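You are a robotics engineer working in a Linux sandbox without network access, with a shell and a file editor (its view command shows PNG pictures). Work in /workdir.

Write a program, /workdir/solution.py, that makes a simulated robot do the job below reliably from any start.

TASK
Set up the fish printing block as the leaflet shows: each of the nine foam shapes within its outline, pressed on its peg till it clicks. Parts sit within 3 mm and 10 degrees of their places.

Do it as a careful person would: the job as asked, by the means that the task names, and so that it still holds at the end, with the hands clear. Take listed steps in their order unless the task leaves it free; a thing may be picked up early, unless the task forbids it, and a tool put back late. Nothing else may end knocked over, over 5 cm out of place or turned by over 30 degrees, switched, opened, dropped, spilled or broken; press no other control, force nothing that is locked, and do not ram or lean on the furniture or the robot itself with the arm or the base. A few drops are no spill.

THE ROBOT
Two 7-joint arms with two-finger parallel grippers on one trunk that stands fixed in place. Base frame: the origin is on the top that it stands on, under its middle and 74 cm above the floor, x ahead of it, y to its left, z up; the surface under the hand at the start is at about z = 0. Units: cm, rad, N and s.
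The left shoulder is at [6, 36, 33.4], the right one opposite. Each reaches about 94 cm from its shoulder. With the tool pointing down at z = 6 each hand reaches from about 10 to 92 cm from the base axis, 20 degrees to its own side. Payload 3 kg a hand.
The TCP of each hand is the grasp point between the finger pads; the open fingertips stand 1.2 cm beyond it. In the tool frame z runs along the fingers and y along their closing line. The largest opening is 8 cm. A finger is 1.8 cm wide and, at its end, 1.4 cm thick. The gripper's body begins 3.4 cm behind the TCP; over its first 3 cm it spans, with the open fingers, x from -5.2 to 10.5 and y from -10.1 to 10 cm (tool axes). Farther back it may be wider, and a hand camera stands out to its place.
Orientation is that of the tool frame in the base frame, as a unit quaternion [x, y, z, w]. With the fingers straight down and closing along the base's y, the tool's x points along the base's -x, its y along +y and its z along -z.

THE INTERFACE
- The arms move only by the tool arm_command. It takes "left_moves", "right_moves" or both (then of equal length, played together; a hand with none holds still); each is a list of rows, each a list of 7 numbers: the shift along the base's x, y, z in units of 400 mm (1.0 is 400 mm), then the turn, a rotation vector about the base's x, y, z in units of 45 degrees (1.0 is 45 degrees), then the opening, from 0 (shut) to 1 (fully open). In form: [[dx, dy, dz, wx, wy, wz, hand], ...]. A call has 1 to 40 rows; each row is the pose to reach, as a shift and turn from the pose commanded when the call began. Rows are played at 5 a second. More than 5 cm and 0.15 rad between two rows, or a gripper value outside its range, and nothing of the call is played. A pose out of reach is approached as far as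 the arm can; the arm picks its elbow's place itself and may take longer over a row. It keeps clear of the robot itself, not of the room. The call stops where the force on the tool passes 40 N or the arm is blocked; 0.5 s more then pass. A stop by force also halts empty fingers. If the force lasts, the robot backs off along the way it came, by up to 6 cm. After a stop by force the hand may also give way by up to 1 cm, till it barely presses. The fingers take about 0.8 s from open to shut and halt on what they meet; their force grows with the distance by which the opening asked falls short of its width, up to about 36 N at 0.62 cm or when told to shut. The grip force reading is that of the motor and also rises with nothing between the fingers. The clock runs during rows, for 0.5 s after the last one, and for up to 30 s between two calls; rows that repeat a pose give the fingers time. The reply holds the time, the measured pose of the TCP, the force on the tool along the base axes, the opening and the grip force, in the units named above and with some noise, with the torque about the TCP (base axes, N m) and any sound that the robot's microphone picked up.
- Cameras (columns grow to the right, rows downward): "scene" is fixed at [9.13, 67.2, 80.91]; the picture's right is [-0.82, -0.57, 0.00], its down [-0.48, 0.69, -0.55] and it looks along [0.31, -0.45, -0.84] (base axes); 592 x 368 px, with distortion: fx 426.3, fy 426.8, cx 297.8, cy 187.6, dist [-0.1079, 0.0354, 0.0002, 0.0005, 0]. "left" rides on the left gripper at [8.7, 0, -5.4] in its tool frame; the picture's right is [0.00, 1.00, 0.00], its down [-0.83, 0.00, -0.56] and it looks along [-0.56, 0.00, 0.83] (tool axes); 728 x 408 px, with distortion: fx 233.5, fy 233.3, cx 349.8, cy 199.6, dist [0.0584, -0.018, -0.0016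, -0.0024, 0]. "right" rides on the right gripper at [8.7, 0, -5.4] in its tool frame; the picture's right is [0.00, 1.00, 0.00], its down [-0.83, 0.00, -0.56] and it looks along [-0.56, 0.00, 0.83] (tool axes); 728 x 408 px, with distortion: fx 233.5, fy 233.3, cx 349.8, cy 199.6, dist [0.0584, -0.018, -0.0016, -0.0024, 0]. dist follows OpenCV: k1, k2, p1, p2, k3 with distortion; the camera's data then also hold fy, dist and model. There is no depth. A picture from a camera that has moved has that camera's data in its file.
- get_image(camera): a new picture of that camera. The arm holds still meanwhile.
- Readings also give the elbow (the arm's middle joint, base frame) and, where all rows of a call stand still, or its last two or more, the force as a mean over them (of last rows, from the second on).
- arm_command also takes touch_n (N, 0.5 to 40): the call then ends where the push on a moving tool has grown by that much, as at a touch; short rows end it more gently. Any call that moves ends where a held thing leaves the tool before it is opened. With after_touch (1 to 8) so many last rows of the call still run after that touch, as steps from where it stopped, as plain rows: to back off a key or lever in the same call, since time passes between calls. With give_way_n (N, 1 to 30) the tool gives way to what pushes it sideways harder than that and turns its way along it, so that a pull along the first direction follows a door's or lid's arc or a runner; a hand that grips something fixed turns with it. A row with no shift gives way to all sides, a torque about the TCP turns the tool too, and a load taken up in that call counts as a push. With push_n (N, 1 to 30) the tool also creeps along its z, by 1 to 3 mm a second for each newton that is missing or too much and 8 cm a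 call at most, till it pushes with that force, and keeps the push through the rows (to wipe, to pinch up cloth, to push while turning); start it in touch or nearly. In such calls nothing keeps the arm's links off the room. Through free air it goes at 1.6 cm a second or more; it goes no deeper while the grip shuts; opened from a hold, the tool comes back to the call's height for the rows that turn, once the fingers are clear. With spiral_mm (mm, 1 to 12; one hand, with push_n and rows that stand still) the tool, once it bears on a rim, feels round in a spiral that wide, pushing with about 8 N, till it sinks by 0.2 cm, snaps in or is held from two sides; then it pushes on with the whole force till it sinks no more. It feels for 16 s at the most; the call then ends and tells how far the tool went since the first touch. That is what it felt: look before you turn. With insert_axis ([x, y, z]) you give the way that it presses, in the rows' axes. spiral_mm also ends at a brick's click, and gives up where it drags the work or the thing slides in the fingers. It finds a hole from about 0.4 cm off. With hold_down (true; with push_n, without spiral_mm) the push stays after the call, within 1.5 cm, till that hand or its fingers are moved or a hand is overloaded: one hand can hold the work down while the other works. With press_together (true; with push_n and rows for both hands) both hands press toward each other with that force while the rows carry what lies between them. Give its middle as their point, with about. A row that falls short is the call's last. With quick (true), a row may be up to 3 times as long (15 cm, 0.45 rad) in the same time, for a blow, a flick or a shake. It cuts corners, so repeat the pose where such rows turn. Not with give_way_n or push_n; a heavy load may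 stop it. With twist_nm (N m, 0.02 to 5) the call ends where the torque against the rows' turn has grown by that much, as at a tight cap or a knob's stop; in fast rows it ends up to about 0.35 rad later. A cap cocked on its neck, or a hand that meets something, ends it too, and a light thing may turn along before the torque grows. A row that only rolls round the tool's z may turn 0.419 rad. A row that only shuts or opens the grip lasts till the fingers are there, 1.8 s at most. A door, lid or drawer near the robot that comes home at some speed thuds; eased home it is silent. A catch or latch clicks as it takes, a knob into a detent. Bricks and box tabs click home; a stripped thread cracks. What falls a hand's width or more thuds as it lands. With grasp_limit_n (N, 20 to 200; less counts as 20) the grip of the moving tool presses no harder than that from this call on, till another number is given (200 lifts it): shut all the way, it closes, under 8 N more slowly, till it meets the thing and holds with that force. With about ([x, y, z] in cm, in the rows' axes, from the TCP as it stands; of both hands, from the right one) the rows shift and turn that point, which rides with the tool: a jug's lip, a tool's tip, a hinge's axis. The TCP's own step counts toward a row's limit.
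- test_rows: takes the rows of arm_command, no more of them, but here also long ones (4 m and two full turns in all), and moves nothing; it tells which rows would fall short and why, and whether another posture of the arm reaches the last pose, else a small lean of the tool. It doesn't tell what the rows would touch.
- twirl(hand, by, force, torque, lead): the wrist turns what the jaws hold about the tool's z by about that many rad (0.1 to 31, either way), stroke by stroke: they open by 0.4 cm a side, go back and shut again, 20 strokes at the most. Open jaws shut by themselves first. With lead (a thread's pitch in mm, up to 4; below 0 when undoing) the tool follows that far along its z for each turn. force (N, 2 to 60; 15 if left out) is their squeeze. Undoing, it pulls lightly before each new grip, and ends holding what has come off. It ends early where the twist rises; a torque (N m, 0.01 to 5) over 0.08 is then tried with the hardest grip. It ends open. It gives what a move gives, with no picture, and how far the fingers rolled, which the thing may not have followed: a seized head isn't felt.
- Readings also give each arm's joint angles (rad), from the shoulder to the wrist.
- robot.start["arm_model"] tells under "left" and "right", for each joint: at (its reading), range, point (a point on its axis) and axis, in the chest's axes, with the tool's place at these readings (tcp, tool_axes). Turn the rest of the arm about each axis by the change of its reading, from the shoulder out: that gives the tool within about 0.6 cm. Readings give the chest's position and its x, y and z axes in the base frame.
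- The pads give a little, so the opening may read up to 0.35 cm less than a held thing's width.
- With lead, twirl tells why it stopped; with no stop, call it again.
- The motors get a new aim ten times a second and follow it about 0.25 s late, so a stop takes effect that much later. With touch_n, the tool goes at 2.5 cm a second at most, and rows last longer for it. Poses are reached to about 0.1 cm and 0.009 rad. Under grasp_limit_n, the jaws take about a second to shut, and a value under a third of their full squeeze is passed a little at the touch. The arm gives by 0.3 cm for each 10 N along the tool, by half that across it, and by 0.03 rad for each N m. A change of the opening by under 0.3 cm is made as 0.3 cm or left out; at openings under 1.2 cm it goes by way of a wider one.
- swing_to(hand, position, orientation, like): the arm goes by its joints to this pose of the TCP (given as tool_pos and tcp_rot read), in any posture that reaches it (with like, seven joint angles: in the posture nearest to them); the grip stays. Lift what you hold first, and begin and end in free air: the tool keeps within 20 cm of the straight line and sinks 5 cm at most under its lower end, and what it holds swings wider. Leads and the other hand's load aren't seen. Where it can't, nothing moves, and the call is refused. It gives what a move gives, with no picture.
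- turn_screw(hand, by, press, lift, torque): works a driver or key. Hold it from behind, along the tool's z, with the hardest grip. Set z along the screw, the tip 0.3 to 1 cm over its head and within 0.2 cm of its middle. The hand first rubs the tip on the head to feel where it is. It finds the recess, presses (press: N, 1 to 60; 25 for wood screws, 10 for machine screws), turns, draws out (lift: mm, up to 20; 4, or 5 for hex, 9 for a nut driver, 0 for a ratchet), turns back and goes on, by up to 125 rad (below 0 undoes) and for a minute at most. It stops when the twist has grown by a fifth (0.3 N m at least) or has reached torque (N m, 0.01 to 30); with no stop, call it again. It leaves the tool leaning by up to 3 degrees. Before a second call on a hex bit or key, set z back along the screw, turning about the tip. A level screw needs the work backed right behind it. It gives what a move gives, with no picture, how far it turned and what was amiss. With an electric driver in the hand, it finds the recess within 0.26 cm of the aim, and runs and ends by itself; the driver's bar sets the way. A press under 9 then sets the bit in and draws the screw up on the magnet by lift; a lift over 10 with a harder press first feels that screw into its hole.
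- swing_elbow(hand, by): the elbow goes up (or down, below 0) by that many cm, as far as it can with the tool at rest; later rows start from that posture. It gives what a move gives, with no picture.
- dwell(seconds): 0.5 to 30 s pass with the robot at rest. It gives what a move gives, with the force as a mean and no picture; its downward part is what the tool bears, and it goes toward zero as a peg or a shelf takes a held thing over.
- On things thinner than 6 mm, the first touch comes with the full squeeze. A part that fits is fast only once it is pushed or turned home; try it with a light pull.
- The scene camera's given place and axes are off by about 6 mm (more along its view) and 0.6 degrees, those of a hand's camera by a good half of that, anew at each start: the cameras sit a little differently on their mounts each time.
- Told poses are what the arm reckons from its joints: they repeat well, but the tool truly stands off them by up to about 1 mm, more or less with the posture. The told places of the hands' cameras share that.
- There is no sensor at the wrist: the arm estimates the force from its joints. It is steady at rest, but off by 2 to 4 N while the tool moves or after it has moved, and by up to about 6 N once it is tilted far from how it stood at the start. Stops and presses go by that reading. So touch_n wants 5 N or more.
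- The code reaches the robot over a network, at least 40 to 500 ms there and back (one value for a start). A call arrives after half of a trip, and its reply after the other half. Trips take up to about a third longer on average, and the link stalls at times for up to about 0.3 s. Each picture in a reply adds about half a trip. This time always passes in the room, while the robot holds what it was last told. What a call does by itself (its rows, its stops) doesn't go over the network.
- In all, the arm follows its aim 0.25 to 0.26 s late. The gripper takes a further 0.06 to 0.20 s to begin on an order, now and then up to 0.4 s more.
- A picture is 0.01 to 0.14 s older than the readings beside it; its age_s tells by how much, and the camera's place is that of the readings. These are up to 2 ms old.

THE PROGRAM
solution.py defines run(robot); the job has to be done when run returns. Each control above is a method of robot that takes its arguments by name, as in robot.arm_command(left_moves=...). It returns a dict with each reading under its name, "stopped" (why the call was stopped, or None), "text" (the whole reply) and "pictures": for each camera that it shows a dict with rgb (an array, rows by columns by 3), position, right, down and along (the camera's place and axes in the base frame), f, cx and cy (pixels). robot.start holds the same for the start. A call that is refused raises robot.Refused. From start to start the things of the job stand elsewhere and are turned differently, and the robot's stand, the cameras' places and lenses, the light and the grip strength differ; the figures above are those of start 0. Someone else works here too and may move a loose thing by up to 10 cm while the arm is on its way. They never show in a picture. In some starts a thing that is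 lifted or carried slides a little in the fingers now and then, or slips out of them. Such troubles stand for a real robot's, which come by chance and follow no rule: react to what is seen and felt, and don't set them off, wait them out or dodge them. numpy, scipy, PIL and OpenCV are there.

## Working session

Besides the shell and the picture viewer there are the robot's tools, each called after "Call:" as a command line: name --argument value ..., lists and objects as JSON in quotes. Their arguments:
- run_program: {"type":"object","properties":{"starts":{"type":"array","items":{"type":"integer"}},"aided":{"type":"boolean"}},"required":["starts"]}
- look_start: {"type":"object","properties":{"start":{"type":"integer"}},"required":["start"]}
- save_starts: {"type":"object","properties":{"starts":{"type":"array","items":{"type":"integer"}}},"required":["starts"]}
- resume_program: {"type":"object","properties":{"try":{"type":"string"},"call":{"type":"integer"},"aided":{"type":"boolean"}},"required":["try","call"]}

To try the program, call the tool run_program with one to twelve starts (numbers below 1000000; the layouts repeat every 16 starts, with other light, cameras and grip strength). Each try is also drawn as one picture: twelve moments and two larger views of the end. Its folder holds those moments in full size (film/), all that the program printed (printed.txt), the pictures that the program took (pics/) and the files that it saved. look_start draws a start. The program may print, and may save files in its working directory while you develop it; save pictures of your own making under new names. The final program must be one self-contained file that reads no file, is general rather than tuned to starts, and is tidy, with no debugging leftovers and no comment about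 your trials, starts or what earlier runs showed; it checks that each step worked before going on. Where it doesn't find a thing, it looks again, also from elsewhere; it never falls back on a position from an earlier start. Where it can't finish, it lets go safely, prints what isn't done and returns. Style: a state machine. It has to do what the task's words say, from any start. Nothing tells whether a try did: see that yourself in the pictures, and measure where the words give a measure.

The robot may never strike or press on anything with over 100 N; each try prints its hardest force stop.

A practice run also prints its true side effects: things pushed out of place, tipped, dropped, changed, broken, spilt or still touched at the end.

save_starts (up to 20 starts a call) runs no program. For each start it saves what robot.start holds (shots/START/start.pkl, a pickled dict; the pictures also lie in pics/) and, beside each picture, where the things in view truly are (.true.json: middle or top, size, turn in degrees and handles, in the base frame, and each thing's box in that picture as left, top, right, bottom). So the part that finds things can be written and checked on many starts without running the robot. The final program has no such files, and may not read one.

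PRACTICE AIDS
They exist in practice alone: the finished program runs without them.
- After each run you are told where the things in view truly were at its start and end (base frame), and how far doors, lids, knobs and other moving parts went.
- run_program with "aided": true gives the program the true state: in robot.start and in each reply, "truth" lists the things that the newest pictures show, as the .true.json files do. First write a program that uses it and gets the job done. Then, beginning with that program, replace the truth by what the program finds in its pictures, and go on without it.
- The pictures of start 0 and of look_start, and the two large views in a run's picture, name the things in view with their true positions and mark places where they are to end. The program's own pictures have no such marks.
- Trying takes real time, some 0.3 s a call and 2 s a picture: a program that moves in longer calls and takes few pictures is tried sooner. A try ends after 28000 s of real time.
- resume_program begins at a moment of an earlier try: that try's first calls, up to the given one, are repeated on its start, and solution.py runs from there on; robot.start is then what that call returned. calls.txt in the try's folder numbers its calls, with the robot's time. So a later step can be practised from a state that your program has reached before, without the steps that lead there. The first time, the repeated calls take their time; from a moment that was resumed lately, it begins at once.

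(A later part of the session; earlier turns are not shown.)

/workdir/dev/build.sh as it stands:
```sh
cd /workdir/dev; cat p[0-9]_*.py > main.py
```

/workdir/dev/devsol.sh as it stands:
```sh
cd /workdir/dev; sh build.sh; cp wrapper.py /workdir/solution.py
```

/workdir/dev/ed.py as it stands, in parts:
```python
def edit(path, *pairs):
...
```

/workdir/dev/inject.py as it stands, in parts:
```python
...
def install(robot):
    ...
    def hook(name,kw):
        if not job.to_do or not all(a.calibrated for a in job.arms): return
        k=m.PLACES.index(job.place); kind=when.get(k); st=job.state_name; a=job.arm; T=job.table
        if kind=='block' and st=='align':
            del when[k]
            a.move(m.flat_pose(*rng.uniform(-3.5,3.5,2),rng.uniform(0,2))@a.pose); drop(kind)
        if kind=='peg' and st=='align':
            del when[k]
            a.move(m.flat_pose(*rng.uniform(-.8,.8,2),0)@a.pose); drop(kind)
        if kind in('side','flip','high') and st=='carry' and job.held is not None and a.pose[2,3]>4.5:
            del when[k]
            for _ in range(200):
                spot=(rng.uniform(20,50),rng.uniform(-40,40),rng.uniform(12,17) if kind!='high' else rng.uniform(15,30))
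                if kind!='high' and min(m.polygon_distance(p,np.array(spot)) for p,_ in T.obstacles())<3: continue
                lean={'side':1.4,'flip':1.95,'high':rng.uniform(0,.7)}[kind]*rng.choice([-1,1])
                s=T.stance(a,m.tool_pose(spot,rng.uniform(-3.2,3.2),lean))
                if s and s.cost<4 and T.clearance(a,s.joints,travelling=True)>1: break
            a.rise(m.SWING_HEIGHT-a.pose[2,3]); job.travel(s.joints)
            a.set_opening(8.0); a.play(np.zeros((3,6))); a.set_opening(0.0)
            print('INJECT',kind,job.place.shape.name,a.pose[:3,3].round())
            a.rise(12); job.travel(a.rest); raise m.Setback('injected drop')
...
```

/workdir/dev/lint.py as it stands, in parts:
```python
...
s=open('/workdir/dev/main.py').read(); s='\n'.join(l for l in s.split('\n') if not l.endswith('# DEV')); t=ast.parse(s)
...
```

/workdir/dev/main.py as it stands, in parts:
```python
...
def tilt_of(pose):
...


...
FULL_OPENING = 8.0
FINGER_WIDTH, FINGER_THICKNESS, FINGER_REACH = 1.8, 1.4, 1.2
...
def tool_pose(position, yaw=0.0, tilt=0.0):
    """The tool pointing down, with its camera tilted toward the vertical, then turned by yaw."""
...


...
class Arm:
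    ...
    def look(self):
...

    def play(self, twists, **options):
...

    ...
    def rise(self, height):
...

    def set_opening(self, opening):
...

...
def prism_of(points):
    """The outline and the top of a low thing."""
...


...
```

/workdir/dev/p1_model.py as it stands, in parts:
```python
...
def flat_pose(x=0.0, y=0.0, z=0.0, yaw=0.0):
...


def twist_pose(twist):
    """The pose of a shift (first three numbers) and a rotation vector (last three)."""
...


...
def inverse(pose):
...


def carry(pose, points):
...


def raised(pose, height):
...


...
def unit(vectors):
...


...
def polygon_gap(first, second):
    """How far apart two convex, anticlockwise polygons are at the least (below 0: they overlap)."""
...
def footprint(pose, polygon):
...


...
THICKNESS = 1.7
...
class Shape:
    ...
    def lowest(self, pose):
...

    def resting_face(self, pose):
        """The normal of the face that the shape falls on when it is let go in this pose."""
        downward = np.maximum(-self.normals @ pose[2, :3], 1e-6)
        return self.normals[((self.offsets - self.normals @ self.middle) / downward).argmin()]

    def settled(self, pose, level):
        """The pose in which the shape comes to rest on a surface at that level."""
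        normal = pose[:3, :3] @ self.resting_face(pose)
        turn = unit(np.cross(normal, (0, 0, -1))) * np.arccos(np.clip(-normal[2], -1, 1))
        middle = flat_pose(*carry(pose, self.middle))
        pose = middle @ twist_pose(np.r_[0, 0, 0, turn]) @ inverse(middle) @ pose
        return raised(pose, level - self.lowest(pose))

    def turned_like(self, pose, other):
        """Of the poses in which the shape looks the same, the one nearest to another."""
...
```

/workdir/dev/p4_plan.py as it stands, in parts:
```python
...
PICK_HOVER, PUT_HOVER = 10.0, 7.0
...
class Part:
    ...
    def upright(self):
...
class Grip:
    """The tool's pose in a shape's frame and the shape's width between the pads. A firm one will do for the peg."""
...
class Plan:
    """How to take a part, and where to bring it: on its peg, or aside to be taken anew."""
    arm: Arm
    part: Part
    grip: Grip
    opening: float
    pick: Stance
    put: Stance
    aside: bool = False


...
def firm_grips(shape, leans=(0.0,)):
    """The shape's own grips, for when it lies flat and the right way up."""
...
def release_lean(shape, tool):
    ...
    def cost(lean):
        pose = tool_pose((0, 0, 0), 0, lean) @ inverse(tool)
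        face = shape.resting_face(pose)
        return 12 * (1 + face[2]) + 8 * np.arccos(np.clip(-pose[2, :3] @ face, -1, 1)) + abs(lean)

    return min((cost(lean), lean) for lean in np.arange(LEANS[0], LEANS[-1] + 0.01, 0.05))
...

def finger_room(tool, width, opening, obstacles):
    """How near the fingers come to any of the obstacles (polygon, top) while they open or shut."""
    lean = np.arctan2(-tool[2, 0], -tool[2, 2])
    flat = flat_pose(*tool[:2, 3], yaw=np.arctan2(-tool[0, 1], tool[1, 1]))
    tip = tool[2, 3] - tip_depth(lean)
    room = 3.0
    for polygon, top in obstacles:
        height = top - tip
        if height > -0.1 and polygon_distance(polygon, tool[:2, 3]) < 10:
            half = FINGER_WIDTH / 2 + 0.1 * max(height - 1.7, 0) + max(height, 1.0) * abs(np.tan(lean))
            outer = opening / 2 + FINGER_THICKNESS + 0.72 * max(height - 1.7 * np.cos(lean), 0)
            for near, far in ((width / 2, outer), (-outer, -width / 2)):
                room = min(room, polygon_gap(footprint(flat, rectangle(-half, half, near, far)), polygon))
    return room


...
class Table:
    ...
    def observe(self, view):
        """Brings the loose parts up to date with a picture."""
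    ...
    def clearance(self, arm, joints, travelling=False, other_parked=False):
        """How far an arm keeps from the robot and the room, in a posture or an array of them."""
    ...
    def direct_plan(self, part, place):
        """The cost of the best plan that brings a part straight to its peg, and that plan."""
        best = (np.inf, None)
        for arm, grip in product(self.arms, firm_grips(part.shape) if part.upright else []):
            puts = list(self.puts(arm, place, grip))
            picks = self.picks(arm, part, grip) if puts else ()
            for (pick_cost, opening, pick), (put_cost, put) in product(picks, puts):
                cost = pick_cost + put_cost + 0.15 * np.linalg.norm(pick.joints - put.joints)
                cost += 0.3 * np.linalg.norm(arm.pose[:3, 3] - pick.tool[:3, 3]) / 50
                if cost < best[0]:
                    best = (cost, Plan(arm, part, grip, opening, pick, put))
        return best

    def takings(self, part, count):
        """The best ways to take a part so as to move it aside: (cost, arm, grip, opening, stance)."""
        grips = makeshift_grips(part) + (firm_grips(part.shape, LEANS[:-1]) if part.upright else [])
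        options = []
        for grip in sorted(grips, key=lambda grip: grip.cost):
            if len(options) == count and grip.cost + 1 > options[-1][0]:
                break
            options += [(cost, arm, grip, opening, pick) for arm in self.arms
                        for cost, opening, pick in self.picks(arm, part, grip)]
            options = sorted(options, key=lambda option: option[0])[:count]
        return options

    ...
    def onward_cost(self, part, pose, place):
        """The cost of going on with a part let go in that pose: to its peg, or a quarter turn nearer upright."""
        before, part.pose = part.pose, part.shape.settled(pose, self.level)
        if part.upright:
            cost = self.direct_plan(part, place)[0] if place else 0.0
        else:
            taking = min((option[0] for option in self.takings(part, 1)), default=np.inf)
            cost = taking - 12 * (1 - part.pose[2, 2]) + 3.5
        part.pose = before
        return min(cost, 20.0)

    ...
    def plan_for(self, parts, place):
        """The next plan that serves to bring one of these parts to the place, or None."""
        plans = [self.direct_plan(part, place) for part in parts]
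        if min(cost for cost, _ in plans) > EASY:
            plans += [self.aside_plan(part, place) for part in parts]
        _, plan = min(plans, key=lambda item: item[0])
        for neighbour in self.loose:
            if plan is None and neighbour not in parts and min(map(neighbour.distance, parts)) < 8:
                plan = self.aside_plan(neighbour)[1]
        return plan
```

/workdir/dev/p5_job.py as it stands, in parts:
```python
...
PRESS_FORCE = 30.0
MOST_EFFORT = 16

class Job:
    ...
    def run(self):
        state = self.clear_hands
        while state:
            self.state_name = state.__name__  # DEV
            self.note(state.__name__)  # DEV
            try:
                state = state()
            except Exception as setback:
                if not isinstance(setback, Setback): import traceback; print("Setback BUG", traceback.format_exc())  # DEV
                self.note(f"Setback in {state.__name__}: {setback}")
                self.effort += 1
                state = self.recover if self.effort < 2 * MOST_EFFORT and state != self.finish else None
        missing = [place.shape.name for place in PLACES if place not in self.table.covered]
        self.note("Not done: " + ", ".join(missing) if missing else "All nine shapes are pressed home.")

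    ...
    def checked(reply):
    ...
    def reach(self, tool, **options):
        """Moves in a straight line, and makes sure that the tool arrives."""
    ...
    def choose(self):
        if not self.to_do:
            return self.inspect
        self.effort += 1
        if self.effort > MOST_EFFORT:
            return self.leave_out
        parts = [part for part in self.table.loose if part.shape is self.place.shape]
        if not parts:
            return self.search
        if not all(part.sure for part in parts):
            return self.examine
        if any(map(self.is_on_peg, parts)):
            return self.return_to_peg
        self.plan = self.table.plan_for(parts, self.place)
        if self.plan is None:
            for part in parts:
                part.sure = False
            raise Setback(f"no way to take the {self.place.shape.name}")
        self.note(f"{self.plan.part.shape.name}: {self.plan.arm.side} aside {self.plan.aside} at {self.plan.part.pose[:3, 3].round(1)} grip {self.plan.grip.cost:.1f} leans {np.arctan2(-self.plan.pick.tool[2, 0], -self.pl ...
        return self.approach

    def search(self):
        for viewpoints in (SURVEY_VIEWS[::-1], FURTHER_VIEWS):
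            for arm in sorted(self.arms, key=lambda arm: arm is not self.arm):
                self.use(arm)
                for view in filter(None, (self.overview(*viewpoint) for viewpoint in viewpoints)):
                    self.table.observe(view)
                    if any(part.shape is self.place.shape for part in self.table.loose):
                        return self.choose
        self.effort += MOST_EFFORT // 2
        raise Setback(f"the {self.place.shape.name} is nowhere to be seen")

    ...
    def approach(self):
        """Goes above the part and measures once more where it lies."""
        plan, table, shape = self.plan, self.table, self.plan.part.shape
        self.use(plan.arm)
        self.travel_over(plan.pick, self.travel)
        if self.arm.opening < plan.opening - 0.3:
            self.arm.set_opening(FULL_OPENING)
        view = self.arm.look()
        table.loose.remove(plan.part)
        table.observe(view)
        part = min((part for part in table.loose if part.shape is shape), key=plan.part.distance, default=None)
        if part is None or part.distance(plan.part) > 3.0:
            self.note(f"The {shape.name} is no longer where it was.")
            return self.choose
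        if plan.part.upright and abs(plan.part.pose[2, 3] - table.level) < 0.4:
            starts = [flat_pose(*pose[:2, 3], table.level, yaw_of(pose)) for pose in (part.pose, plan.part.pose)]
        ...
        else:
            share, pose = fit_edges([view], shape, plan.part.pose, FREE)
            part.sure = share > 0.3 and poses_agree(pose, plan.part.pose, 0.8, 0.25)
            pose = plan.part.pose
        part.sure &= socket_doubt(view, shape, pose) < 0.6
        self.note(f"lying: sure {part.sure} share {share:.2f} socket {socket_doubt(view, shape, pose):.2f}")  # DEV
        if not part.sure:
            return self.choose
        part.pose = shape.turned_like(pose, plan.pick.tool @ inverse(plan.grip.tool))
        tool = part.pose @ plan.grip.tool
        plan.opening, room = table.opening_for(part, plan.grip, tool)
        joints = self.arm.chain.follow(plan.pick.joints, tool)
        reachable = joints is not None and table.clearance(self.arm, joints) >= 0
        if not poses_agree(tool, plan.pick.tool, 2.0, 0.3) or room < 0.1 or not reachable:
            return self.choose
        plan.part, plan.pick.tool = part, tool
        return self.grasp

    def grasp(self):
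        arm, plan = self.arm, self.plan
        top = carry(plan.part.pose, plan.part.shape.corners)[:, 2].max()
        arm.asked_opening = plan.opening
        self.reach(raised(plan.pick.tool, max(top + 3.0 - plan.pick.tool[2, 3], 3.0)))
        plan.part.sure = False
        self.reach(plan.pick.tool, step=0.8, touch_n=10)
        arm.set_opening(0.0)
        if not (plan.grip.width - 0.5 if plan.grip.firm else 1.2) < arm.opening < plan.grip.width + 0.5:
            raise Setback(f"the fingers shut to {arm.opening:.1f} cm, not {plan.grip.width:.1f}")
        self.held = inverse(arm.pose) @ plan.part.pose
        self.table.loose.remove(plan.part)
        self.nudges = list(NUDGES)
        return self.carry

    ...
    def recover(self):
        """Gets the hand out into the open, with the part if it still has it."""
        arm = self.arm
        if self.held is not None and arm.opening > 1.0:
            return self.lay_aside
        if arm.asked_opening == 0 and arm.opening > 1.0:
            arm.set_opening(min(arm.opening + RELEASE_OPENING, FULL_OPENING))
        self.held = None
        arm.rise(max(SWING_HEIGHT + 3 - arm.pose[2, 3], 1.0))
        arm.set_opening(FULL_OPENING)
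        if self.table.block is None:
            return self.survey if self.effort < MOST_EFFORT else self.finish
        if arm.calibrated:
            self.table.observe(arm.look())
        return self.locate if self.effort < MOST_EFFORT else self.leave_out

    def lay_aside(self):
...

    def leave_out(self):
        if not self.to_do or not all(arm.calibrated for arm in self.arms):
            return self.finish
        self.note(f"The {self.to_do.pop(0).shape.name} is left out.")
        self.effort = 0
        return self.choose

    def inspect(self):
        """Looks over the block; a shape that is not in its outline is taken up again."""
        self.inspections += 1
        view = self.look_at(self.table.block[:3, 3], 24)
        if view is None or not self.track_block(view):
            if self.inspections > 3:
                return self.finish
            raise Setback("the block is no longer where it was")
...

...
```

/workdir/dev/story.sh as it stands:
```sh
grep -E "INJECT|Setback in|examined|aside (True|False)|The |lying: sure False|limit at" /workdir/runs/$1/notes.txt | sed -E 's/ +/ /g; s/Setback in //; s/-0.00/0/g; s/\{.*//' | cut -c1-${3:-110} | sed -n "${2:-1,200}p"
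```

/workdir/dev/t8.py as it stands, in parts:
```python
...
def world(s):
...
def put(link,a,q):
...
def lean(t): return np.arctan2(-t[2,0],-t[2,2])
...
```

```bash
cd /workdir/dev; cp -r . /tmp/dev_before_topple 2>/dev/null; cat > e.py <<'EOF'
from ed import edit
edit('p1_model.py',
(('    def resting_face(self, pose):','    def settled('),
'''    def face_distances(self, direction):
        """How far it is from the shape's middle to the plane of each face, going in a direction."""
        return (self.offsets - self.normals @ self.middle) / np.maximum(self.normals @ direction, 1e-6)

    def resting_face(self, pose):
        """The normal of the face that the shape falls on when it is let go in this pose."""
        return self.normals[self.face_distances(-pose[2, :3]).argmin()]

'''))
edit('p4_plan.py',
('''    """How to take a part, and where to bring it: on its peg, or aside to be taken anew."""''',
 '''    """How to take a part, and where to put it: on its peg, or aside. With nowhere to put it, it is toppled."""'''),
('''    put: Stance
    aside''','''    put: Stance = None
    aside'''),
('''        return 12 * (1 + face[2]) + 8 * np.arccos(np.clip(-pose[2, :3] @ face, -1, 1)) + abs(lean)
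''','''        fall = np.arccos(np.clip(-pose[2, :3] @ face, -1, 1))
        return np.interp(face[2], (-1, 0, 1), (0, 3, 20)) + 8 * fall + abs(lean)
'''),
('''def finger_room(''','''def tipping(part):
    """For a part that stands on its side: the way of a fingertip that tips it on to its socket, and its pose then."""
    shape, pose = part.shape, part.pose
    x, y, z = carry(pose, shape.middle * (1, 1, 0))
    edge = flat_pose(x, y, shape.lowest(pose), np.arctan2(-pose[1, 2], -pose[0, 2]))
    height = z - edge[2, 3] + shape.face_distances(pose[2, :3]).min() - 0.6
    arc = [carry(edge @ twist_pose([0, 0, 0, 0, angle, 0]), (-THICKNESS, 0, height + 0.2 * angle))
           for angle in np.linspace(0, 0.95, 8)]
    fallen = edge @ twist_pose([0, 0, 0, 0, np.pi / 2, 0]) @ inverse(edge) @ pose
    return np.array([carry(edge, (-THICKNESS - 0.5, 0, height))] + arc), fallen


def finger_room('''),
('''        for arm, grip in product(self.arms, firm_grips(part.shape) if part.upright else []):
''','''        for arm, grip in product(self.arms, firm_grips(part.shape)):
'''),
('''    def takings(self, part, count):''','''    def toppling_plan(self, part):
        """The cost of the best plan that pushes over a part standing on its side on the table, and that plan."""
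        best = (np.inf, None)
        if abs(part.pose[2, 2]) > 0.1 or abs(part.shape.lowest(part.pose) - self.level) > 0.3:
            return best
        way, fallen = tipping(part)
        ahead, obstacles = unit(way[1] - way[0]), self.obstacles(but=part)
        landing = min(polygon_gap(footprint(fallen, part.shape.outline), polygon) for polygon, _ in obstacles)
        for arm, (quarter, half) in product(self.arms, enumerate(2 * (FINGER_WIDTH / 2, FINGER_THICKNESS))):
            yaw = np.arctan2(ahead[1], ahead[0]) + quarter * np.pi / 2
            tool = tool_pose(way[0] - half * ahead + (0, 0, FINGER_REACH), yaw)
            roomy = landing > 0.8 and finger_room(tool, 0.0, 0.0, obstacles) > 0.2
            stance = self.stance(arm, tool, PICK_HOVER) if roomy else None
            if stance and stance.cost + half < best[0]:
                grip = Grip(inverse(part.pose) @ tool, 0.0, 0.0, firm=False)
                best = (stance.cost + half, Plan(arm, part, grip, 0.0, stance))
        return best

    def takings(self, part, count):'''),
('''        """The cost of going on with a part let go in that pose: to its peg, or a quarter turn nearer upright."""''',
 '''        """The cost of going on with a part that is let go in that pose."""'''),
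('''            taking = min((option[0] for option in self.takings(part, 1)), default=np.inf)
            cost = taking - 12 * (1 - part.pose[2, 2]) + 3.5
''','''            cost = self.toppling_plan(part)[0]
'''),
('''        plans = [self.direct_plan(part, place) for part in parts]
''','''        plans = [self.direct_plan(part, place) if part.upright else self.toppling_plan(part) for part in parts]
'''))
edit('p5_job.py',
('MOST_EFFORT = 16','MOST_EFFORT = 40'),
('''self.recover if self.effort < 2 * MOST_EFFORT and state''','''self.recover if self.effort < MOST_EFFORT + 10 and state'''),
('''        if self.effort > MOST_EFFORT:
            return self.leave_out
''','''        if self.effort > MOST_EFFORT:
            return self.finish
'''),
('''        self.plan = self.table.plan_for(parts, self.place)
''','''        astray = [part for part in parts if not part.upright or part.pose[2, 3] > self.table.level + 0.4]
        self.plan = self.table.plan_for(astray or parts, self.place)
'''),
('''{np.arctan2(-self.plan.put.tool[2, 0], -self.plan.put.tool[2, 2]):.2f}")''','''{np.arctan2(-self.plan.put.tool[2, 0], -self.plan.put.tool[2, 2]) if self.plan.put else 9:.2f}")'''),
('''        self.effort += MOST_EFFORT // 2
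''','''        self.effort += MOST_EFFORT // 3
'''),
('''        if self.arm.opening < plan.opening - 0.3:
            self.arm.set_opening(FULL_OPENING)
''','''        if self.arm.opening < FULL_OPENING - 0.3:
            self.arm.set_opening(FULL_OPENING)
'''),
('''        part.pose = shape.turned_like(pose, plan.pick.tool @ inverse(plan.grip.tool))
        tool = part.pose @ plan.grip.tool
''','''        part.pose = shape.turned_like(pose, plan.pick.tool @ inverse(plan.grip.tool))
        if plan.put is None:
            plan.part = part
            return self.topple
        tool = part.pose @ plan.grip.tool
'''),
('''    def grasp(self):
        arm, plan = self.arm, self.plan
        top = carry(plan.part.pose, plan.part.shape.corners)[:, 2].max()
        arm.asked_opening = plan.opening
        self.reach(raised(plan.pick.tool, max(top + 3.0 - plan.pick.tool[2, 3], 3.0)))
        plan.part.sure = False
        self.reach(plan.pick.tool, step=0.8, touch_n=10)
        arm.set_opening(0.0)
''','''    def descend(self):
        """Brings the fingers down beside the part."""
        plan = self.plan
        top = carry(plan.part.pose, plan.part.shape.corners)[:, 2].max()
        self.arm.asked_opening = plan.opening
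        self.reach(raised(plan.pick.tool, max(top + 3.0 - plan.pick.tool[2, 3], 3.0)), step=1.5)
        plan.part.sure = False
        self.reach(plan.pick.tool, step=0.8, touch_n=10)

    def topple(self):
        """Tips the part over with shut fingers that follow its arc."""
        arm, part = self.arm, self.plan.part
        way, fallen = tipping(part)
        self.descend()
        self.checked(arm.play([np.r_[point - way[0], 0, 0, 0] for point in way[1:]], touch_n=15))
        part.pose = fallen
        self.checked(arm.rise(PICK_HOVER))
        arm.set_opening(FULL_OPENING)
        self.table.observe(arm.look())
        return self.choose

    def grasp(self):
        arm, plan = self.arm, self.plan
        self.descend()
        arm.set_opening(0.0)
'''),
('''        if self.table.block is None:
            return self.survey if self.effort < MOST_EFFORT else self.finish
        if arm.calibrated:
            self.table.observe(arm.look())
        return self.locate if self.effort < MOST_EFFORT else self.leave_out
''','''        if self.effort >= MOST_EFFORT:
            return self.finish
        if arm.calibrated:
            self.table.observe(arm.look())
        return self.survey if self.table.block is None else self.locate
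'''),
(('    def leave_out(self):','    def inspect('),''),
)
edit('inject.py',
('''            for _ in range(200):
''','''            for _ in range(3000):
'''),
('''                if s and s.cost<4 and T.clearance(a,s.joints,travelling=True)>1: break
''','''                if s and s.cost<4 and T.clearance(a,s.joints,travelling=True)>1: break
            else: return
'''))
EOF
python e.py && sh devsol.sh && python lint.py; cat lint.py | head -30; cat t8.py
```

```text
used once: []
undefined: []
long: []
import ast,re,sys
s=open('/workdir/dev/main.py').read(); s='\n'.join(l for l in s.split('\n') if not l.endswith('# DEV')); t=ast.parse(s)
names=set()
for n in ast.walk(t):
    if isinstance(n,(ast.FunctionDef,ast.ClassDef)): names.add(n.name)
    if isinstance(n,ast.Name) and isinstance(n.ctx,ast.Store): names.add(n.id)
    if isinstance(n,ast.Attribute) and isinstance(n.ctx,ast.Store): names.add(n.attr)
    if isinstance(n,ast.arg): names.add(n.arg)
print('used once:',[n for n in sorted(names) if len(re.findall(r'\b'+n+r'\b',s))<2])
import builtins
loads={n.id for n in ast.walk(t) if isinstance(n,ast.Name) and isinstance(n.ctx,ast.Load)}
print('undefined:',[n for n in loads if n not in names and not hasattr(builtins,n) and n not in('np','cv2','Rotation','product','dataclass','gaussian_filter1d','setback','refusal')])
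print('long:',[i+1 for i,l in enumerate(s.split('\n')) if len(l)>120])
from t4 import *
class R: pass
def world(s):
    st,pics,tr=load(s); r=R(); r.start=st; link=Link(r); arms=[Arm(link,h) for h in ('left','right')]; T=Table(arms)
    for a in arms: put(link,a,a.rest)
    L=[t for t in tr if 'leaflet' in t['name']][0]; T.leaflet=flat_pose(*L['centre'][:2],0,np.radians(L['yaw']+90))@flat_pose(-19.3/2)
    B=[t for t in tr if t['name']=='printing block'][0]; T.block=flat_pose(*B['centre'][:2],2.6,np.radians(B['yaw']))
    T.loose=[Part(NAMES[t['name']],shape_pose(t)) for t in tr if t['name'] in NAMES]
    return link,T
def put(link,a,q):
    P=a.chain.forward(q)[0]
    link.readings[a.side+'_joint angles']=q; link.readings[a.side+'_tool_pos']=P[:3,3]; link.readings[a.side+'_tcp_rot']=Rotation.from_matrix(P[:3,:3]).as_quat()
def lean(t): return np.arctan2(-t[2,0],-t[2,2])
if __name__=='__main__':
  for s in map(int,sys.argv[1:]) if sys.argv[1:] else range(16,32):
    link,T=world(s); t0=time.time(); print('---',s,T.block[:2,3].round(),len(T.loose))
    J=Job.__new__(Job); J.table=T; J.link=link; J.arms=T.arms
    for pl in PLACES:
      for k in range(3):
        parts=[p for p in T.loose if p.shape is pl.shape]
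        t1=time.time(); p=T.plan_for(parts,pl); t1=time.time()-t1
        if p is None: print('   NO PLAN',pl.shape.name,parts[0].pose[:2,3].round()); part=parts[0]; break
        a=p.arm; J.arm=a; part=p.part
        r1=T.route(a,p.pick.above); put(link,a,p.pick.joints)
        up=raised(p.pick.tool,CARRY_HEIGHT); q=a.chain.follow(p.pick.joints,up); put(link,a,q)
        T.loose.remove(part); rows=J.level_way(p.put.above,up[2,3]); r2=T.route(a,p.put.above); put(link,a,p.put.above); r3=T.route(a,a.rest); put(link,a,a.rest)
        c=p.pick.cost+p.put.cost+p.grip.cost
        if c>2 or p.aside or None in (r1,r2,r3) or rows is None or t1>2: print('  ',pl.shape.name,part.shape.name,part.pose[:2,3].round(),a.side,'aside' if p.aside else '','c %.1f %.1f %.1f'%(p.pick.cost,p.put.cost,p.grip.cost),'%.1fs'%t1,'lean %.1f %.1f'%(lean(p.pick.tool),lean(p.put.tool)),[r and len(r) for r in (r1,r2,r3)],'glide',None if rows is None else len(rows),p.put.tool[:2,3].round())
        if not p.aside: break
        part.pose=part.shape.settled(p.put.tool@inverse(p.grip.tool),0); T.loose.append(part)
      if part in T.loose: T.loose.remove(part)
      T.covered.append(pl)
    print('   %.1fs'%(time.time()-t0))
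```

```bash
cd /workdir/dev; cat > w1.py <<'EOF'
from t8 import *
rng=np.random.default_rng(int(sys.argv[1])); hist={}
for trial in range(int(sys.argv[2])):
    s=16+trial%16; link,T=world(s); k=rng.integers(9); pl=PLACES[k]
    for q in PLACES[:k]:
        T.loose.remove(next(p for p in T.loose if p.shape is q.shape)); T.covered.append(q)
    part=next(p for p in T.loose if p.shape is pl.shape)
    for _ in range(1000):
        R=np.eye(4); R[:3,:3]=Rotation.random(random_state=rng.integers(1e6)).as_matrix()
        w=rng.uniform(); xy=part.pose[:2,3]*(1-w)+T.block[:2,3]*w+rng.normal(0,4,2)
        pose=pl.shape.settled(flat_pose(*xy,5)@R,0)
        poly=prism_of(carry(pose,pl.shape.corners))[0]
        if tilt_of(pose)>0.1 and min(polygon_gap(poly,o) for o,_ in T.obstacles(but=part))>0.1: break
    part.pose=pose; seq=[]; t0=time.time(); start=(pl.shape.name,xy.round(),round(np.degrees(tilt_of(pose))))
    for step in range(6):
        p=T.plan_for([part],pl)
        if p is None: seq.append('NONE'); break
        if p.put is None: p.part.pose=tipping(p.part)[1]; seq.append('topple')
        elif p.aside:
            p.part.pose=p.part.shape.settled(p.put.tool@inverse(p.grip.tool),0)
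            seq.append(('aside' if p.part is part else 'neighbour')+'(%.1f,%.1f,%.1f->%d)'%(p.grip.cost,lean(p.pick.tool),lean(p.put.tool),round(np.degrees(tilt_of(p.part.pose)))))
        else: seq.append('direct'); break
    print(s,start,' '.join(seq),'%.0fs'%(time.time()-t0),flush=True)
EOF
nproc; for i in 1 2 3; do python w1.py $i 16 > /tmp/w1_$i.txt 2>&1 & done; wait; cat /tmp/w1_?.txt
```

```text
2
16 ('green stripe', array([39., 18.]), 90) topple direct 0s
17 ('red stripe', array([ 38., -28.]), 180) aside(8.6,0.4,-0.9->90) topple direct 1s
18 ('large fin', array([ 42., -17.]), 180) aside(11.3,0.4,-0.9->90) topple direct 1s
19 ('bubble', array([ 47., -10.]), 90) topple direct 1s
20 ('bubble', array([37., -6.]), 180) aside(9.3,0.4,-0.9->90) topple direct 3s
21 ('bubble', array([25., -5.]), 90) aside(4.3,0.0,-0.0->90) topple direct 2s
22 ('tail', array([21., 14.]), 180) aside(9.7,0.4,-0.9->90) topple direct 1s
23 ('tail', array([21., 17.]), 180) aside(9.5,0.3,-0.9->90) topple direct 2s
24 ('red stripe', array([ 37., -31.]), 90) topple direct 0s
25 ('bubble', array([ 23., -39.]), 180) aside(8.9,-0.9,0.3->90) topple direct 2s
26 ('green stripe', array([29., 12.]), 180) aside(9.2,0.4,-0.9->90) topple direct 1s
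27 ('small fin', array([24., -2.]), 90) aside(4.3,-0.0,-0.0->90) topple direct 1s
28 ('bubble', array([ 29., -26.]), 90) topple direct 2s
29 ('bubble', array([ 31., -10.]), 90) aside(4.6,0.0,-0.0->90) topple direct 2s
30 ('bubble', array([30., -4.]), 90) topple direct 1s
31 ('small fin', array([29.,  6.]), 90) aside(6.1,0.0,-0.0->90) topple direct 1s
16 ('bubble', array([ 39., -13.]), 90) topple direct 1s
17 ('red stripe', array([ 38., -23.]), 180) aside(8.6,0.4,-0.9->90) topple direct 1s
18 ('large fin', array([ 45., -16.]), 180) aside(10.9,0.4,-0.9->90) topple direct 1s
19 ('green stripe', array([23., -4.]), 180) aside(9.4,0.4,-0.9->90) topple direct 2s
20 ('bubble', array([ 18., -43.]), 180) aside(8.9,-0.9,0.3->90) topple direct 2s
21 ('small fin', array([43., 26.]), 90) topple direct 0s
22 ('head', array([ 46., -19.]), 180) aside(10.8,0.4,-0.9->90) topple direct 2s
23 ('bubble', array([ 57., -20.]), 90) topple aside(1.4,0.4,0.3->0) direct 4s
24 ('head', array([ 47., -16.]), 90) topple direct 0s
25 ('large fin', array([ 40., -26.]), 90) aside(4.0,-0.0,-0.0->90) topple direct 1s
26 ('green stripe', array([42., 26.]), 180) aside(9.0,0.4,-0.9->90) topple direct 1s
27 ('head', array([ 50., -14.]), 180) aside(21.6,-0.0,-0.0->180) aside(8.9,0.4,-0.9->90) topple direct 6s
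28 ('bubble', array([ 32., -29.]), 180) aside(8.8,0.3,-0.9->90) topple direct 2s
29 ('red stripe', array([ 46., -13.]), 180) aside(10.1,-0.9,0.3->90) topple direct 1s
30 ('tail', array([34., 37.]), 90) topple direct 0s
31 ('bubble', array([ 46., -22.]), 180) aside(8.8,0.3,-0.9->90) topple direct 2s
16 ('bubble', array([44., -6.]), 180) aside(8.8,0.3,-0.9->90) topple direct 2s
17 ('head', array([ 40., -19.]), 90) topple direct 0s
18 ('large fin', array([ 52., -23.]), 90) topple direct 0s
19 ('yellow stripe', array([39., 22.]), 90) topple direct 0s
20 ('green stripe', array([14.,  5.]), 180) aside(8.9,0.4,-0.9->90) topple direct 1s
21 ('small fin', array([44., 23.]), 90) topple direct 0s
22 ('bubble', array([20., -8.]), 180) aside(9.8,0.3,-0.9->90) topple direct 7s
23 ('tail', array([18., 23.]), 180) aside(9.7,-0.9,0.3->90) topple direct 1s
24 ('large fin', array([ 36., -34.]), 90) topple direct 0s
25 ('small fin', array([42.,  1.]), 90) topple direct 0s
26 ('green stripe', array([32., 42.]), 180) aside(8.9,0.3,-0.9->90) topple direct 1s
27 ('head', array([51., -8.]), 180) aside(22.2,0.0,-0.0->180) aside(9.1,0.3,-0.9->90) topple direct 7s
28 ('red stripe', array([ 41., -17.]), 180) aside(14.0,0.3,-0.9->90) topple direct 2s
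29 ('green stripe', array([20., 19.]), 90) topple direct 1s
30 ('yellow stripe', array([42., 39.]), 90) topple direct 0s
31 ('bubble', array([47., -9.]), 90) topple direct 1s
```

```bash
cd /workdir/dev; echo '{"kinds":["side"],"n":5}' > scenario.json; sh devsol.sh; cat rec.py | head -50
```

```text
import pickle, copy, numpy as np
class Rec:
    """Wraps the robot, records everything."""
    def __init__(s, robot, verbose=False):
        s.r = robot; s.start = robot.start; s.Refused = robot.Refused; s.log = []; s.verbose = verbose; s.job = None; s.snaps = {}; s.hook = None
    def snap(s, side):
        J = s.job
        if J is None: return None
        import main as m
        a = next(a for a in J.arms if a.side == side); T = J.table
        return copy.deepcopy(dict(state=getattr(J, 'state_name', ''), side=side, tool=a.pose, joints=a.joints, opening=a.opening, mount=a.mount, tint=a.table_tint, level=a.level, held=J.held, goal=J.goal,
            block=T.block, leaflet=T.leaflet, covered=[m.PLACES.index(p) for p in T.covered], place=m.PLACES.index(J.to_do[0]) if J.to_do else None,
            loose=[(m.SHAPES.index(p.shape), p.pose, p.sure) for p in T.loose], t=J.link.readings['t']))
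    def __getattr__(s, name):
        def f(**kw):
            if s.hook: s.hook(name, kw)
            try: r = getattr(s.r, name)(**kw)
            except s.Refused as e:
                print('   REFUSED', name, e); s.log.append((name, kw, str(e))); raise
            s.log.append((name, kw, r)); i = len(s.log) - 1
            if name == 'get_image':
                if kw['camera'] != 'scene': s.snaps[i] = s.snap(kw['camera'])
                print('   pic', i)
            elif name != 'test_rows':
                h = kw.get('hand') or ('left' if 'left_moves' in kw else 'right')
                extra = {k: (v[:70] if isinstance(v, str) else v) for k, v in r.items() if k not in s.start and 'allow' not in k and 'mean force' not in k and k != 'stops so far'}
                if s.verbose or extra: print('  ', i, name[:5], h[0], 't', r['t'], r[h + '_tool_pos'], 'F', r[h + '_ft_force'], 'op', r[h + '_opening'], r[h + '_grip_force'], extra or '')
            return r
        return f
    def save(s):
        pickle.dump((s.start, s.log), open('log.pkl', 'wb')); pickle.dump(s.snaps, open('snaps.pkl', 'wb'))
```

Call:
run_program --starts '[50,51,53]' --aided true

```text
start 50: the program ran to its end; ended at 975 s after 531 calls; force stops 0; side effects: none; picture: runs/021_start50/film.png
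truly, at the start (base frame, cm): printing block middle [38.1, 1.3, 1.7], turned -86.0 degrees; fish head middle [13.6, -13.1, 0.9], turned 134.0 degrees; yellow stripe middle [43.6, 26.0, 0.9], turned 52.0 degrees; red stripe middle [30.1, -19.9, 0.9], turned -128.0 degrees; green stripe middle [18.2, 0.5, 0.9], turned -174.0 degrees; fish tail middle [26.0, 31.8, 0.9], turned -116.0 degrees; large fin middle [45.5, -25.3, 0.9], turned -11.0 degrees; small fin middle [51.0, 35.2, 0.9], turned -49.0 degrees; bubble middle [24.5, -0.7, 0.9], turned -102.0 degrees; bubble middle [30.0, -26.5, 0.9], turned 25.0 degrees; printing block leaflet middle [66.6, 5.8, 13.3], turned -94.0 degrees
truly, at the end (base frame, cm): printing block middle [38.2, 1.3, 1.7], turned -86.0 degrees; fish head middle [37.7, 8.0, 3.5], turned -86.0 degrees; yellow stripe middle [37.9, 4.4, 3.5], turned -86.0 degrees; red stripe middle [45.0, 30.9, 1.2], turned -135.0 degrees; green stripe middle [18.2, 0.5, 0.9], turned -174.0 degrees; fish tail middle [38.7, -6.9, 3.5], turned -86.0 degrees; large fin middle [45.5, -25.3, 0.9], turned -11.0 degrees; small fin middle [51.0, 35.2, 0.9], turned -49.0 degrees; bubble middle [24.5, -0.7, 0.9], turned -102.0 degrees; bubble middle [28.6, -25.9, 0.9], turned 29.0 degrees
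INJECT side head [33. 26. 16.]
INJECT side red stripe [ 41. -32. 14.]
 975.0 s Not done: red stripe, green stripe, small fin, large fin, bubble, bubble

start 51: the program ran to its end; ended at 793 s after 498 calls; force stops 0; side effects: none; picture: runs/021_start51/film.png
truly, at the start (base frame, cm): printing block middle [36.9, 0.6, 1.7], turned -97.0 degrees; fish head middle [39.4, -20.8, 0.9], turned -73.0 degrees; yellow stripe middle [39.2, 24.8, 0.9], turned 22.0 degrees; red stripe middle [20.9, -21.1, 0.9], turned -84.0 degrees; green stripe middle [20.2, -9.8, 0.9], turned -121.0 degrees; fish tail middle [20.8, 10.8, 0.9], turned 5.0 degrees; large fin middle [19.9, -0.8, 0.9], turned 22.0 degrees; small fin middle [47.7, 37.2, 0.9], turned -118.0 degrees; bubble middle [50.0, -18.9, 0.9], turned -151.0 degrees; bubble middle [30.1, -39.2, 0.9], turned 13.0 degrees; printing block leaflet middle [65.9, -10.2, 13.3], turned -92.0 degrees
truly, at the end (base frame, cm): printing block middle [36.9, 0.6, 1.7], turned -97.0 degrees; fish head middle [37.7, 7.2, 3.5], turned -96.0 degrees; yellow stripe middle [37.3, 3.6, 3.5], turned -97.0 degrees; red stripe middle [33.8, -32.1, 1.2], turned 51.0 degrees; green stripe middle [20.2, -9.8, 0.9], turned -121.0 degrees; fish tail middle [36.0, -7.6, 3.5], turned -96.0 degrees; large fin middle [19.9, -0.8, 0.9], turned 22.0 degrees; small fin middle [47.7, 37.2, 0.9], turned -118.0 degrees; bubble middle [50.0, -18.9, 0.9], turned -151.0 degrees; bubble middle [30.1, -39.2, 0.9], turned 13.0 degrees
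 66.1 s carry: stopped (left hand): the held thing left the tool; the commanded pose 
INJECT side yellow stripe [21. 23. 12.]
 232.1 s carry: stopped (right hand): the held thing left the tool; the commanded pos
INJECT side red stripe [ 38. -33. 12.]
 792.9 s Not done: red stripe, green stripe, small fin, large fin, bubble, bubble

start 53: the program ran to its end; ended at 1985 s after 801 calls; force stops 0; side effects: none; picture: runs/021_start53/film.png
truly, at the start (base frame, cm): printing block middle [25.4, 9.5, 1.7], turned 35.0 degrees; fish head middle [49.1, -19.2, 0.9], turned -47.0 degrees; yellow stripe middle [46.4, 30.5, 0.9], turned -140.0 degrees; red stripe middle [37.6, -19.5, 0.9], turned 164.0 degrees; green stripe middle [29.6, 29.8, 0.9], turned -132.0 degrees; fish tail middle [46.7, 14.1, 0.9], turned -90.0 degrees; large fin middle [41.5, -33.2, 0.9], turned 41.0 degrees; small fin middle [38.6, 29.2, 0.9], turned -7.0 degrees; bubble middle [22.0, -17.3, 0.9], turned 146.0 degrees; bubble middle [51.0, -27.5, 0.9], turned 46.0 degrees; printing block leaflet middle [66.7, -5.3, 13.3], turned -95.0 degrees
truly, at the end (base frame, cm): printing block middle [21.5, 5.0, 1.7], turned 35.0 degrees; fish head middle [16.1, 1.2, 3.5], turned 36.0 degrees; yellow stripe middle [19.0, 3.2, 3.5], turned 36.0 degrees; red stripe middle [21.5, 5.0, 3.5], turned -145.0 degrees; green stripe middle [24.5, 7.1, 3.5], turned 35.0 degrees; fish tail middle [28.2, 9.7, 3.5], turned 35.0 degrees; large fin middle [19.1, 9.1, 3.5], turned -145.0 degrees; small fin middle [24.5, 1.5, 3.5], turned -145.0 degrees; bubble middle [32.0, -12.0, 0.9], turned -134.0 degrees; bubble middle [51.0, -27.5, 0.9], turned 46.0 degrees
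 32.2 s calibrate: the block does not show where it was
INJECT side head [34. 25. 13.]
 196.4 s grasp: the arm fell short
INJECT side tail [ 21. -10. 15.]
 510.7 s carry: no free way
 REFUSED swing_to it found no way there; nothing moved
 REFUSED swing_to it found no way there; nothing moved
 REFUSED swing_to it found no way there; nothing moved
 586.6 s carry: no free way
1984.3 s Not done: bubble, bubble
```

```bash
cd /workdir/dev; sh story.sh 021_start50 1,30; echo; sh story.sh 021_start51 1,36; echo; sh story.sh 021_start53 1,60
```

```text
 47.9 s head: left aside False at [ 13.5 -12.8 0. ] grip 0.0 leans 0 0
INJECT side head [33. 26. 16.]
 80.7 s carry: injected drop
 90.4 s head: right aside False at [41.2 33.1 0.1] grip 0.0 leans 0 0
 100.4 s lying: sure False share 0.75 socket 1.00
 126.1 s examined: views 4 share 0.80 at [41.37 33.04 0.9 ] tilt 180 low 0.04
 126.1 s head: left aside True at [41.3 33.1 1.8] grip 8.9 leans 0.35 -0.90
 173.4 s examined: views 4 share 0.95 at [38.22 20.63 1.38] tilt 90 low 0.06
 173.4 s head: right aside False at [38.3 21.5 1.4] grip 0.0 leans 0 9.00
 193.8 s head: right aside False at [38.3 22.8 0. ] grip 0.0 leans 0 0
 226.4 s tail: right aside True at [26. 32. 0.] grip 1.4 leans 0.35 0.35
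 250.8 s tail: right aside False at [38. 21. 0.] grip 0.0 leans 0 0
 287.9 s yellow stripe: right aside False at [43.5 25.9 0. ] grip 0.0 leans 0 0
 327.7 s red stripe: left aside False at [ 30.2 -19.9 0.1] grip 0.0 leans 0 0
INJECT side red stripe [ 41. -32. 14.]
 365.0 s carry: injected drop
 375.4 s red stripe: left aside False at [ 30.6 -28.5 0.1] grip 0.0 leans 0 0
 381.5 s lying: sure False share 0.91 socket 1.00
 401.4 s examined: views 4 share 0.64 at [ 30.57 -28.3 0.93] tilt 178 low 0.02
 401.4 s red stripe: left aside True at [ 30.6 -28.3 1.8] grip 8.6 leans 0.35 -0.90
 446.8 s examined: views 4 share 0.89 at [37.93 23.88 1.26] tilt 91 low 0.05
 446.8 s red stripe: right aside False at [38.5 24.5 1.3] grip 0.0 leans 0 9.00
 466.8 s red stripe: right aside False at [38.4 24.2 0. ] grip 0.0 leans 0 0
 473.2 s lying: sure False share 0.44 socket 0.00
 492.8 s examined: views 4 share 0.79 at [38.49 24.44 1.26] tilt 90 low 0.04
 492.8 s red stripe: right aside False at [39.1 25. 1.2] grip 0.0 leans 0 9.00
 505.5 s red stripe: right aside False at [38.9 24.8 0. ] grip 0.0 leans 0 0
 511.8 s lying: sure False share 0.46 socket 0.00
 532.4 s examined: views 4 share 0.77 at [39.06 25. 1.22] tilt 90 low 0.02
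 532.4 s red stripe: right aside False at [39.7 25.6 1.2] grip 0.0 leans 0 9.00

 46.6 s head: left aside False at [ 39.6 -21.1 -0. ] grip 0.0 leans 0 0
 66.1 s carry: stopped (left hand): the held thing left the tool; the commanded pose is now the measured one
 74.9 s head: left aside False at [ 36.3 -18.9 0. ] grip 0.0 leans 0 0
 106.1 s tail: right aside False at [20.6 10.8 0. ] grip 0.0 leans 0 0
 144.3 s yellow stripe: right aside False at [39.1 25. -0. ] grip 0.0 leans 0 0
INJECT side yellow stripe [21. 23. 12.]
 176.8 s carry: injected drop
 213.5 s examined: views 4 share 0.67 at [26.45 11.1 0.8 ] tilt 179 low -0.10
 213.5 s yellow stripe: right aside True at [26.4 11.1 1.7] grip 11.9 leans 0.35 -0.90
 232.1 s carry: stopped (right hand): the held thing left the tool; the commanded pose is now the measured one
 265.2 s examined: views 4 share 0.86 at [46.87 25.46 1.32] tilt 90 low 0.02
 265.2 s yellow stripe: right aside False at [47.4 24.8 1.4] grip 0.0 leans 0 9.00
 284.6 s yellow stripe: right aside False at [48.6 23.3 -0. ] grip 0.0 leans 0 0
 322.9 s red stripe: left aside False at [ 20.9 -21.1 -0. ] grip 0.0 leans 0 0
INJECT side red stripe [ 38. -33. 12.]
 357.4 s carry: injected drop
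 367.7 s red stripe: left aside False at [ 37.5 -23.8 0. ] grip 0.0 leans 0 0
 370.5 s lying: sure False share 0.93 socket 1.00
 391.2 s examined: views 4 share 0.83 at [ 37.25 -23.79 0.87] tilt 179 low -0.01
 391.2 s red stripe: left aside True at [ 37.2 -23.8 1.7] grip 8.6 leans 0.35 -0.90
 436.6 s examined: views 4 share 0.81 at [ 41.03 -23.96 1.23] tilt 91 low 0.03
 436.6 s red stripe: left aside False at [ 40.4 -24.6 1.2] grip 0.0 leans 0 9.00
 449.9 s red stripe: left aside False at [ 40.1 -25. 0. ] grip 0.0 leans 0 0
 451.1 s lying: sure False share 0.30 socket 0.00
 467.8 s examined: views 4 share 0.79 at [ 40.36 -24.66 1.27] tilt 91 low 0.04
 467.8 s red stripe: left aside False at [ 39.8 -25.3 1.2] grip 0.0 leans 0 9.00
 480.2 s red stripe: left aside False at [ 39.4 -25.7 0. ] grip 0.0 leans 0 0
 481.6 s lying: sure False share 0.28 socket 0.00
 498.3 s examined: views 4 share 0.85 at [ 39.68 -25.39 1.23] tilt 91 low 0.01
 498.3 s red stripe: left aside False at [ 39.1 -26. 1.2] grip 0.0 leans 0 9.00
 510.7 s red stripe: left aside False at [ 38.7 -26.5 0. ] grip 0.0 leans 0 0
 512.2 s lying: sure False share 0.44 socket 0.00
 528.9 s examined: views 4 share 0.83 at [ 38.98 -26.18 1.17] tilt 91 low -0.04
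 528.9 s red stripe: left aside False at [ 38.4 -26.8 1.2] grip 0.0 leans 0 9.00
 541.0 s red stripe: left aside False at [ 38.1 -27.1 0. ] grip 0.0 leans 0 0
 543.1 s lying: sure False share 0.31 socket 0.00

 32.2 s calibrate: the block does not show where it was
 79.8 s head: left aside True at [ 49.5 -19.5 0.1] grip 1.6 leans 0 0
INJECT side head [34. 25. 13.]
 120.4 s carry: injected drop
 161.5 s examined: views 4 share 0.84 at [24.01 29.31 1.36] tilt 91 low -0.04
 161.5 s head: right aside False at [23.2 29.6 1.3] grip 0.0 leans 0 9.00
 185.3 s head: right aside True at [22.1 30. 0.1] grip 1.7 leans -0.30 -0.30
 196.4 s grasp: the arm fell short
 206.2 s head: right aside True at [22. 30.1 0.1] grip 2.9 leans -0.60 -0.60
 230.5 s head: right aside False at [40.1 -3. 0.1] grip 0.5 leans 0 0
 272.6 s tail: right aside False at [46.6 14. 0.1] grip 0.0 leans 0 0
INJECT side tail [ 21. -10. 15.]
 306.0 s carry: injected drop
 316.3 s tail: left aside False at [ 17.2 -16.6 0.1] grip 0.0 leans 0 0
 359.7 s yellow stripe: right aside False at [46.5 30.5 0.1] grip 0.0 leans 0 0
 406.7 s red stripe: right aside False at [ 37.5 -19.6 0. ] grip 0.0 leans 0 0
 447.5 s green stripe: right aside False at [29.6 29.8 0.1] grip 0.0 leans 0 0
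 497.1 s small fin: right aside False at [38.6 29.1 0.1] grip 0.0 leans 0 0
 510.7 s carry: no free way
 522.2 s small fin: right aside False at [41. 27.5 0.1] grip 0.0 leans 0.00 0
 561.5 s large fin: right aside False at [ 41.7 -33.5 0.1] grip 0.0 leans 0 0
 564.4 s large fin: right aside False at [ 41.5 -33.2 0.1] grip 0.0 leans 0 0
 586.6 s carry: no free way
 603.2 s large fin: right aside False at [43.3 12. 0.1] grip 0.0 leans 0 0
 648.5 s bubble: left aside True at [ 21.7 -17.6 0.1] grip 0.0 leans 0 0
 690.1 s bubble: left aside True at [ 32.1 -12. 0. ] grip 0.0 leans 0 0
 723.7 s bubble: left aside True at [ 32. -12. 0.] grip 0.0 leans 0.00 0
 756.9 s bubble: left aside True at [ 32. -12. 0.] grip 0.0 leans 0 0
 789.0 s bubble: left aside True at [ 31.9 -11.9 0. ] grip 0.0 leans 0 0
 822.3 s bubble: left aside True at [ 32. -12. 0.] grip 0.0 leans 0 0
 854.5 s bubble: left aside True at [ 32.1 -12. 0. ] grip 0.0 leans 0 0
 885.2 s bubble: left aside True at [ 31.9 -11.9 0. ] grip 0.0 leans 0 0
 919.1 s bubble: left aside True at [ 32.1 -12. 0. ] grip 0.0 leans 0 0
 950.8 s bubble: left aside True at [ 32.1 -12. 0. ] grip 0.0 leans 0 0
 982.2 s bubble: left aside True at [ 32. -12. 0.] grip 0.0 leans 0 0
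1014.9 s bubble: left aside True at [ 32. -12. 0.] grip 0.0 leans 0 0
1048.2 s bubble: left aside True at [ 32. -12. 0.] grip 0.0 leans 0.00 0
1081.9 s bubble: left aside True at [ 32.1 -12. 0. ] grip 0.0 leans 0.00 0
1116.0 s bubble: left aside True at [ 32. -12. 0.] grip 0.0 leans 0 0
1149.2 s bubble: left aside True at [ 31.9 -12. 0. ] grip 0.0 leans 0.00 0
1180.4 s bubble: left aside True at [ 32.1 -12. 0. ] grip 0.0 leans 0 0
1214.1 s bubble: left aside True at [ 32.1 -12.1 0. ] grip 0.0 leans 0 0
1248.2 s bubble: left aside True at [ 32. -12. 0.] grip 0.0 leans 0 0
1282.5 s bubble: left aside True at [ 32. -11.9 0. ] grip 0.0 leans 0 0
1316.0 s bubble: left aside True at [ 32.1 -12. 0. ] grip 0.0 leans 0.00 0
1349.4 s bubble: left aside True at [ 32. -11.9 0. ] grip 0.0 leans 0.00 0
1383.5 s bubble: left aside True at [ 32.1 -12. 0. ] grip 0.0 leans 0.00 0
1417.2 s bubble: left aside True at [ 32. -12. 0.] grip 0.0 leans 0.00 0
1449.0 s bubble: left aside True at [ 32.1 -12. 0. ] grip 0.0 leans 0 0
1480.3 s bubble: left aside True at [ 32. -12. 0.] grip 0.0 leans 0 0
1513.6 s bubble: left aside True at [ 32.1 -12. 0. ] grip 0.0 leans 0.00 0
1547.3 s bubble: left aside True at [ 31.9 -12. 0. ] grip 0.0 leans 0.00 0
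1580.7 s bubble: left aside True at [ 32. -12. 0.] grip 0.0 leans 0 0
1613.7 s bubble: left aside True at [ 32. -12. 0.] grip 0.0 leans 0 0
1647.2 s bubble: left aside True at [ 31.9 -12.1 0. ] grip 0.0 leans 0 0
1678.9 s bubble: left aside True at [ 32. -12.1 0. ] grip 0.0 leans 0 0
1711.8 s bubble: left aside True at [ 32.1 -12. 0. ] grip 0.0 leans 0.00 0
1743.1 s bubble: left aside True at [ 31.9 -11.9 0. ] grip 0.0 leans 0 0
1776.9 s bubble: left aside True at [ 32. -11.9 0. ] grip 0.0 leans 0 0
1810.7 s bubble: left aside True at [ 32. -12.1 0. ] grip 0.0 leans 0 0
```

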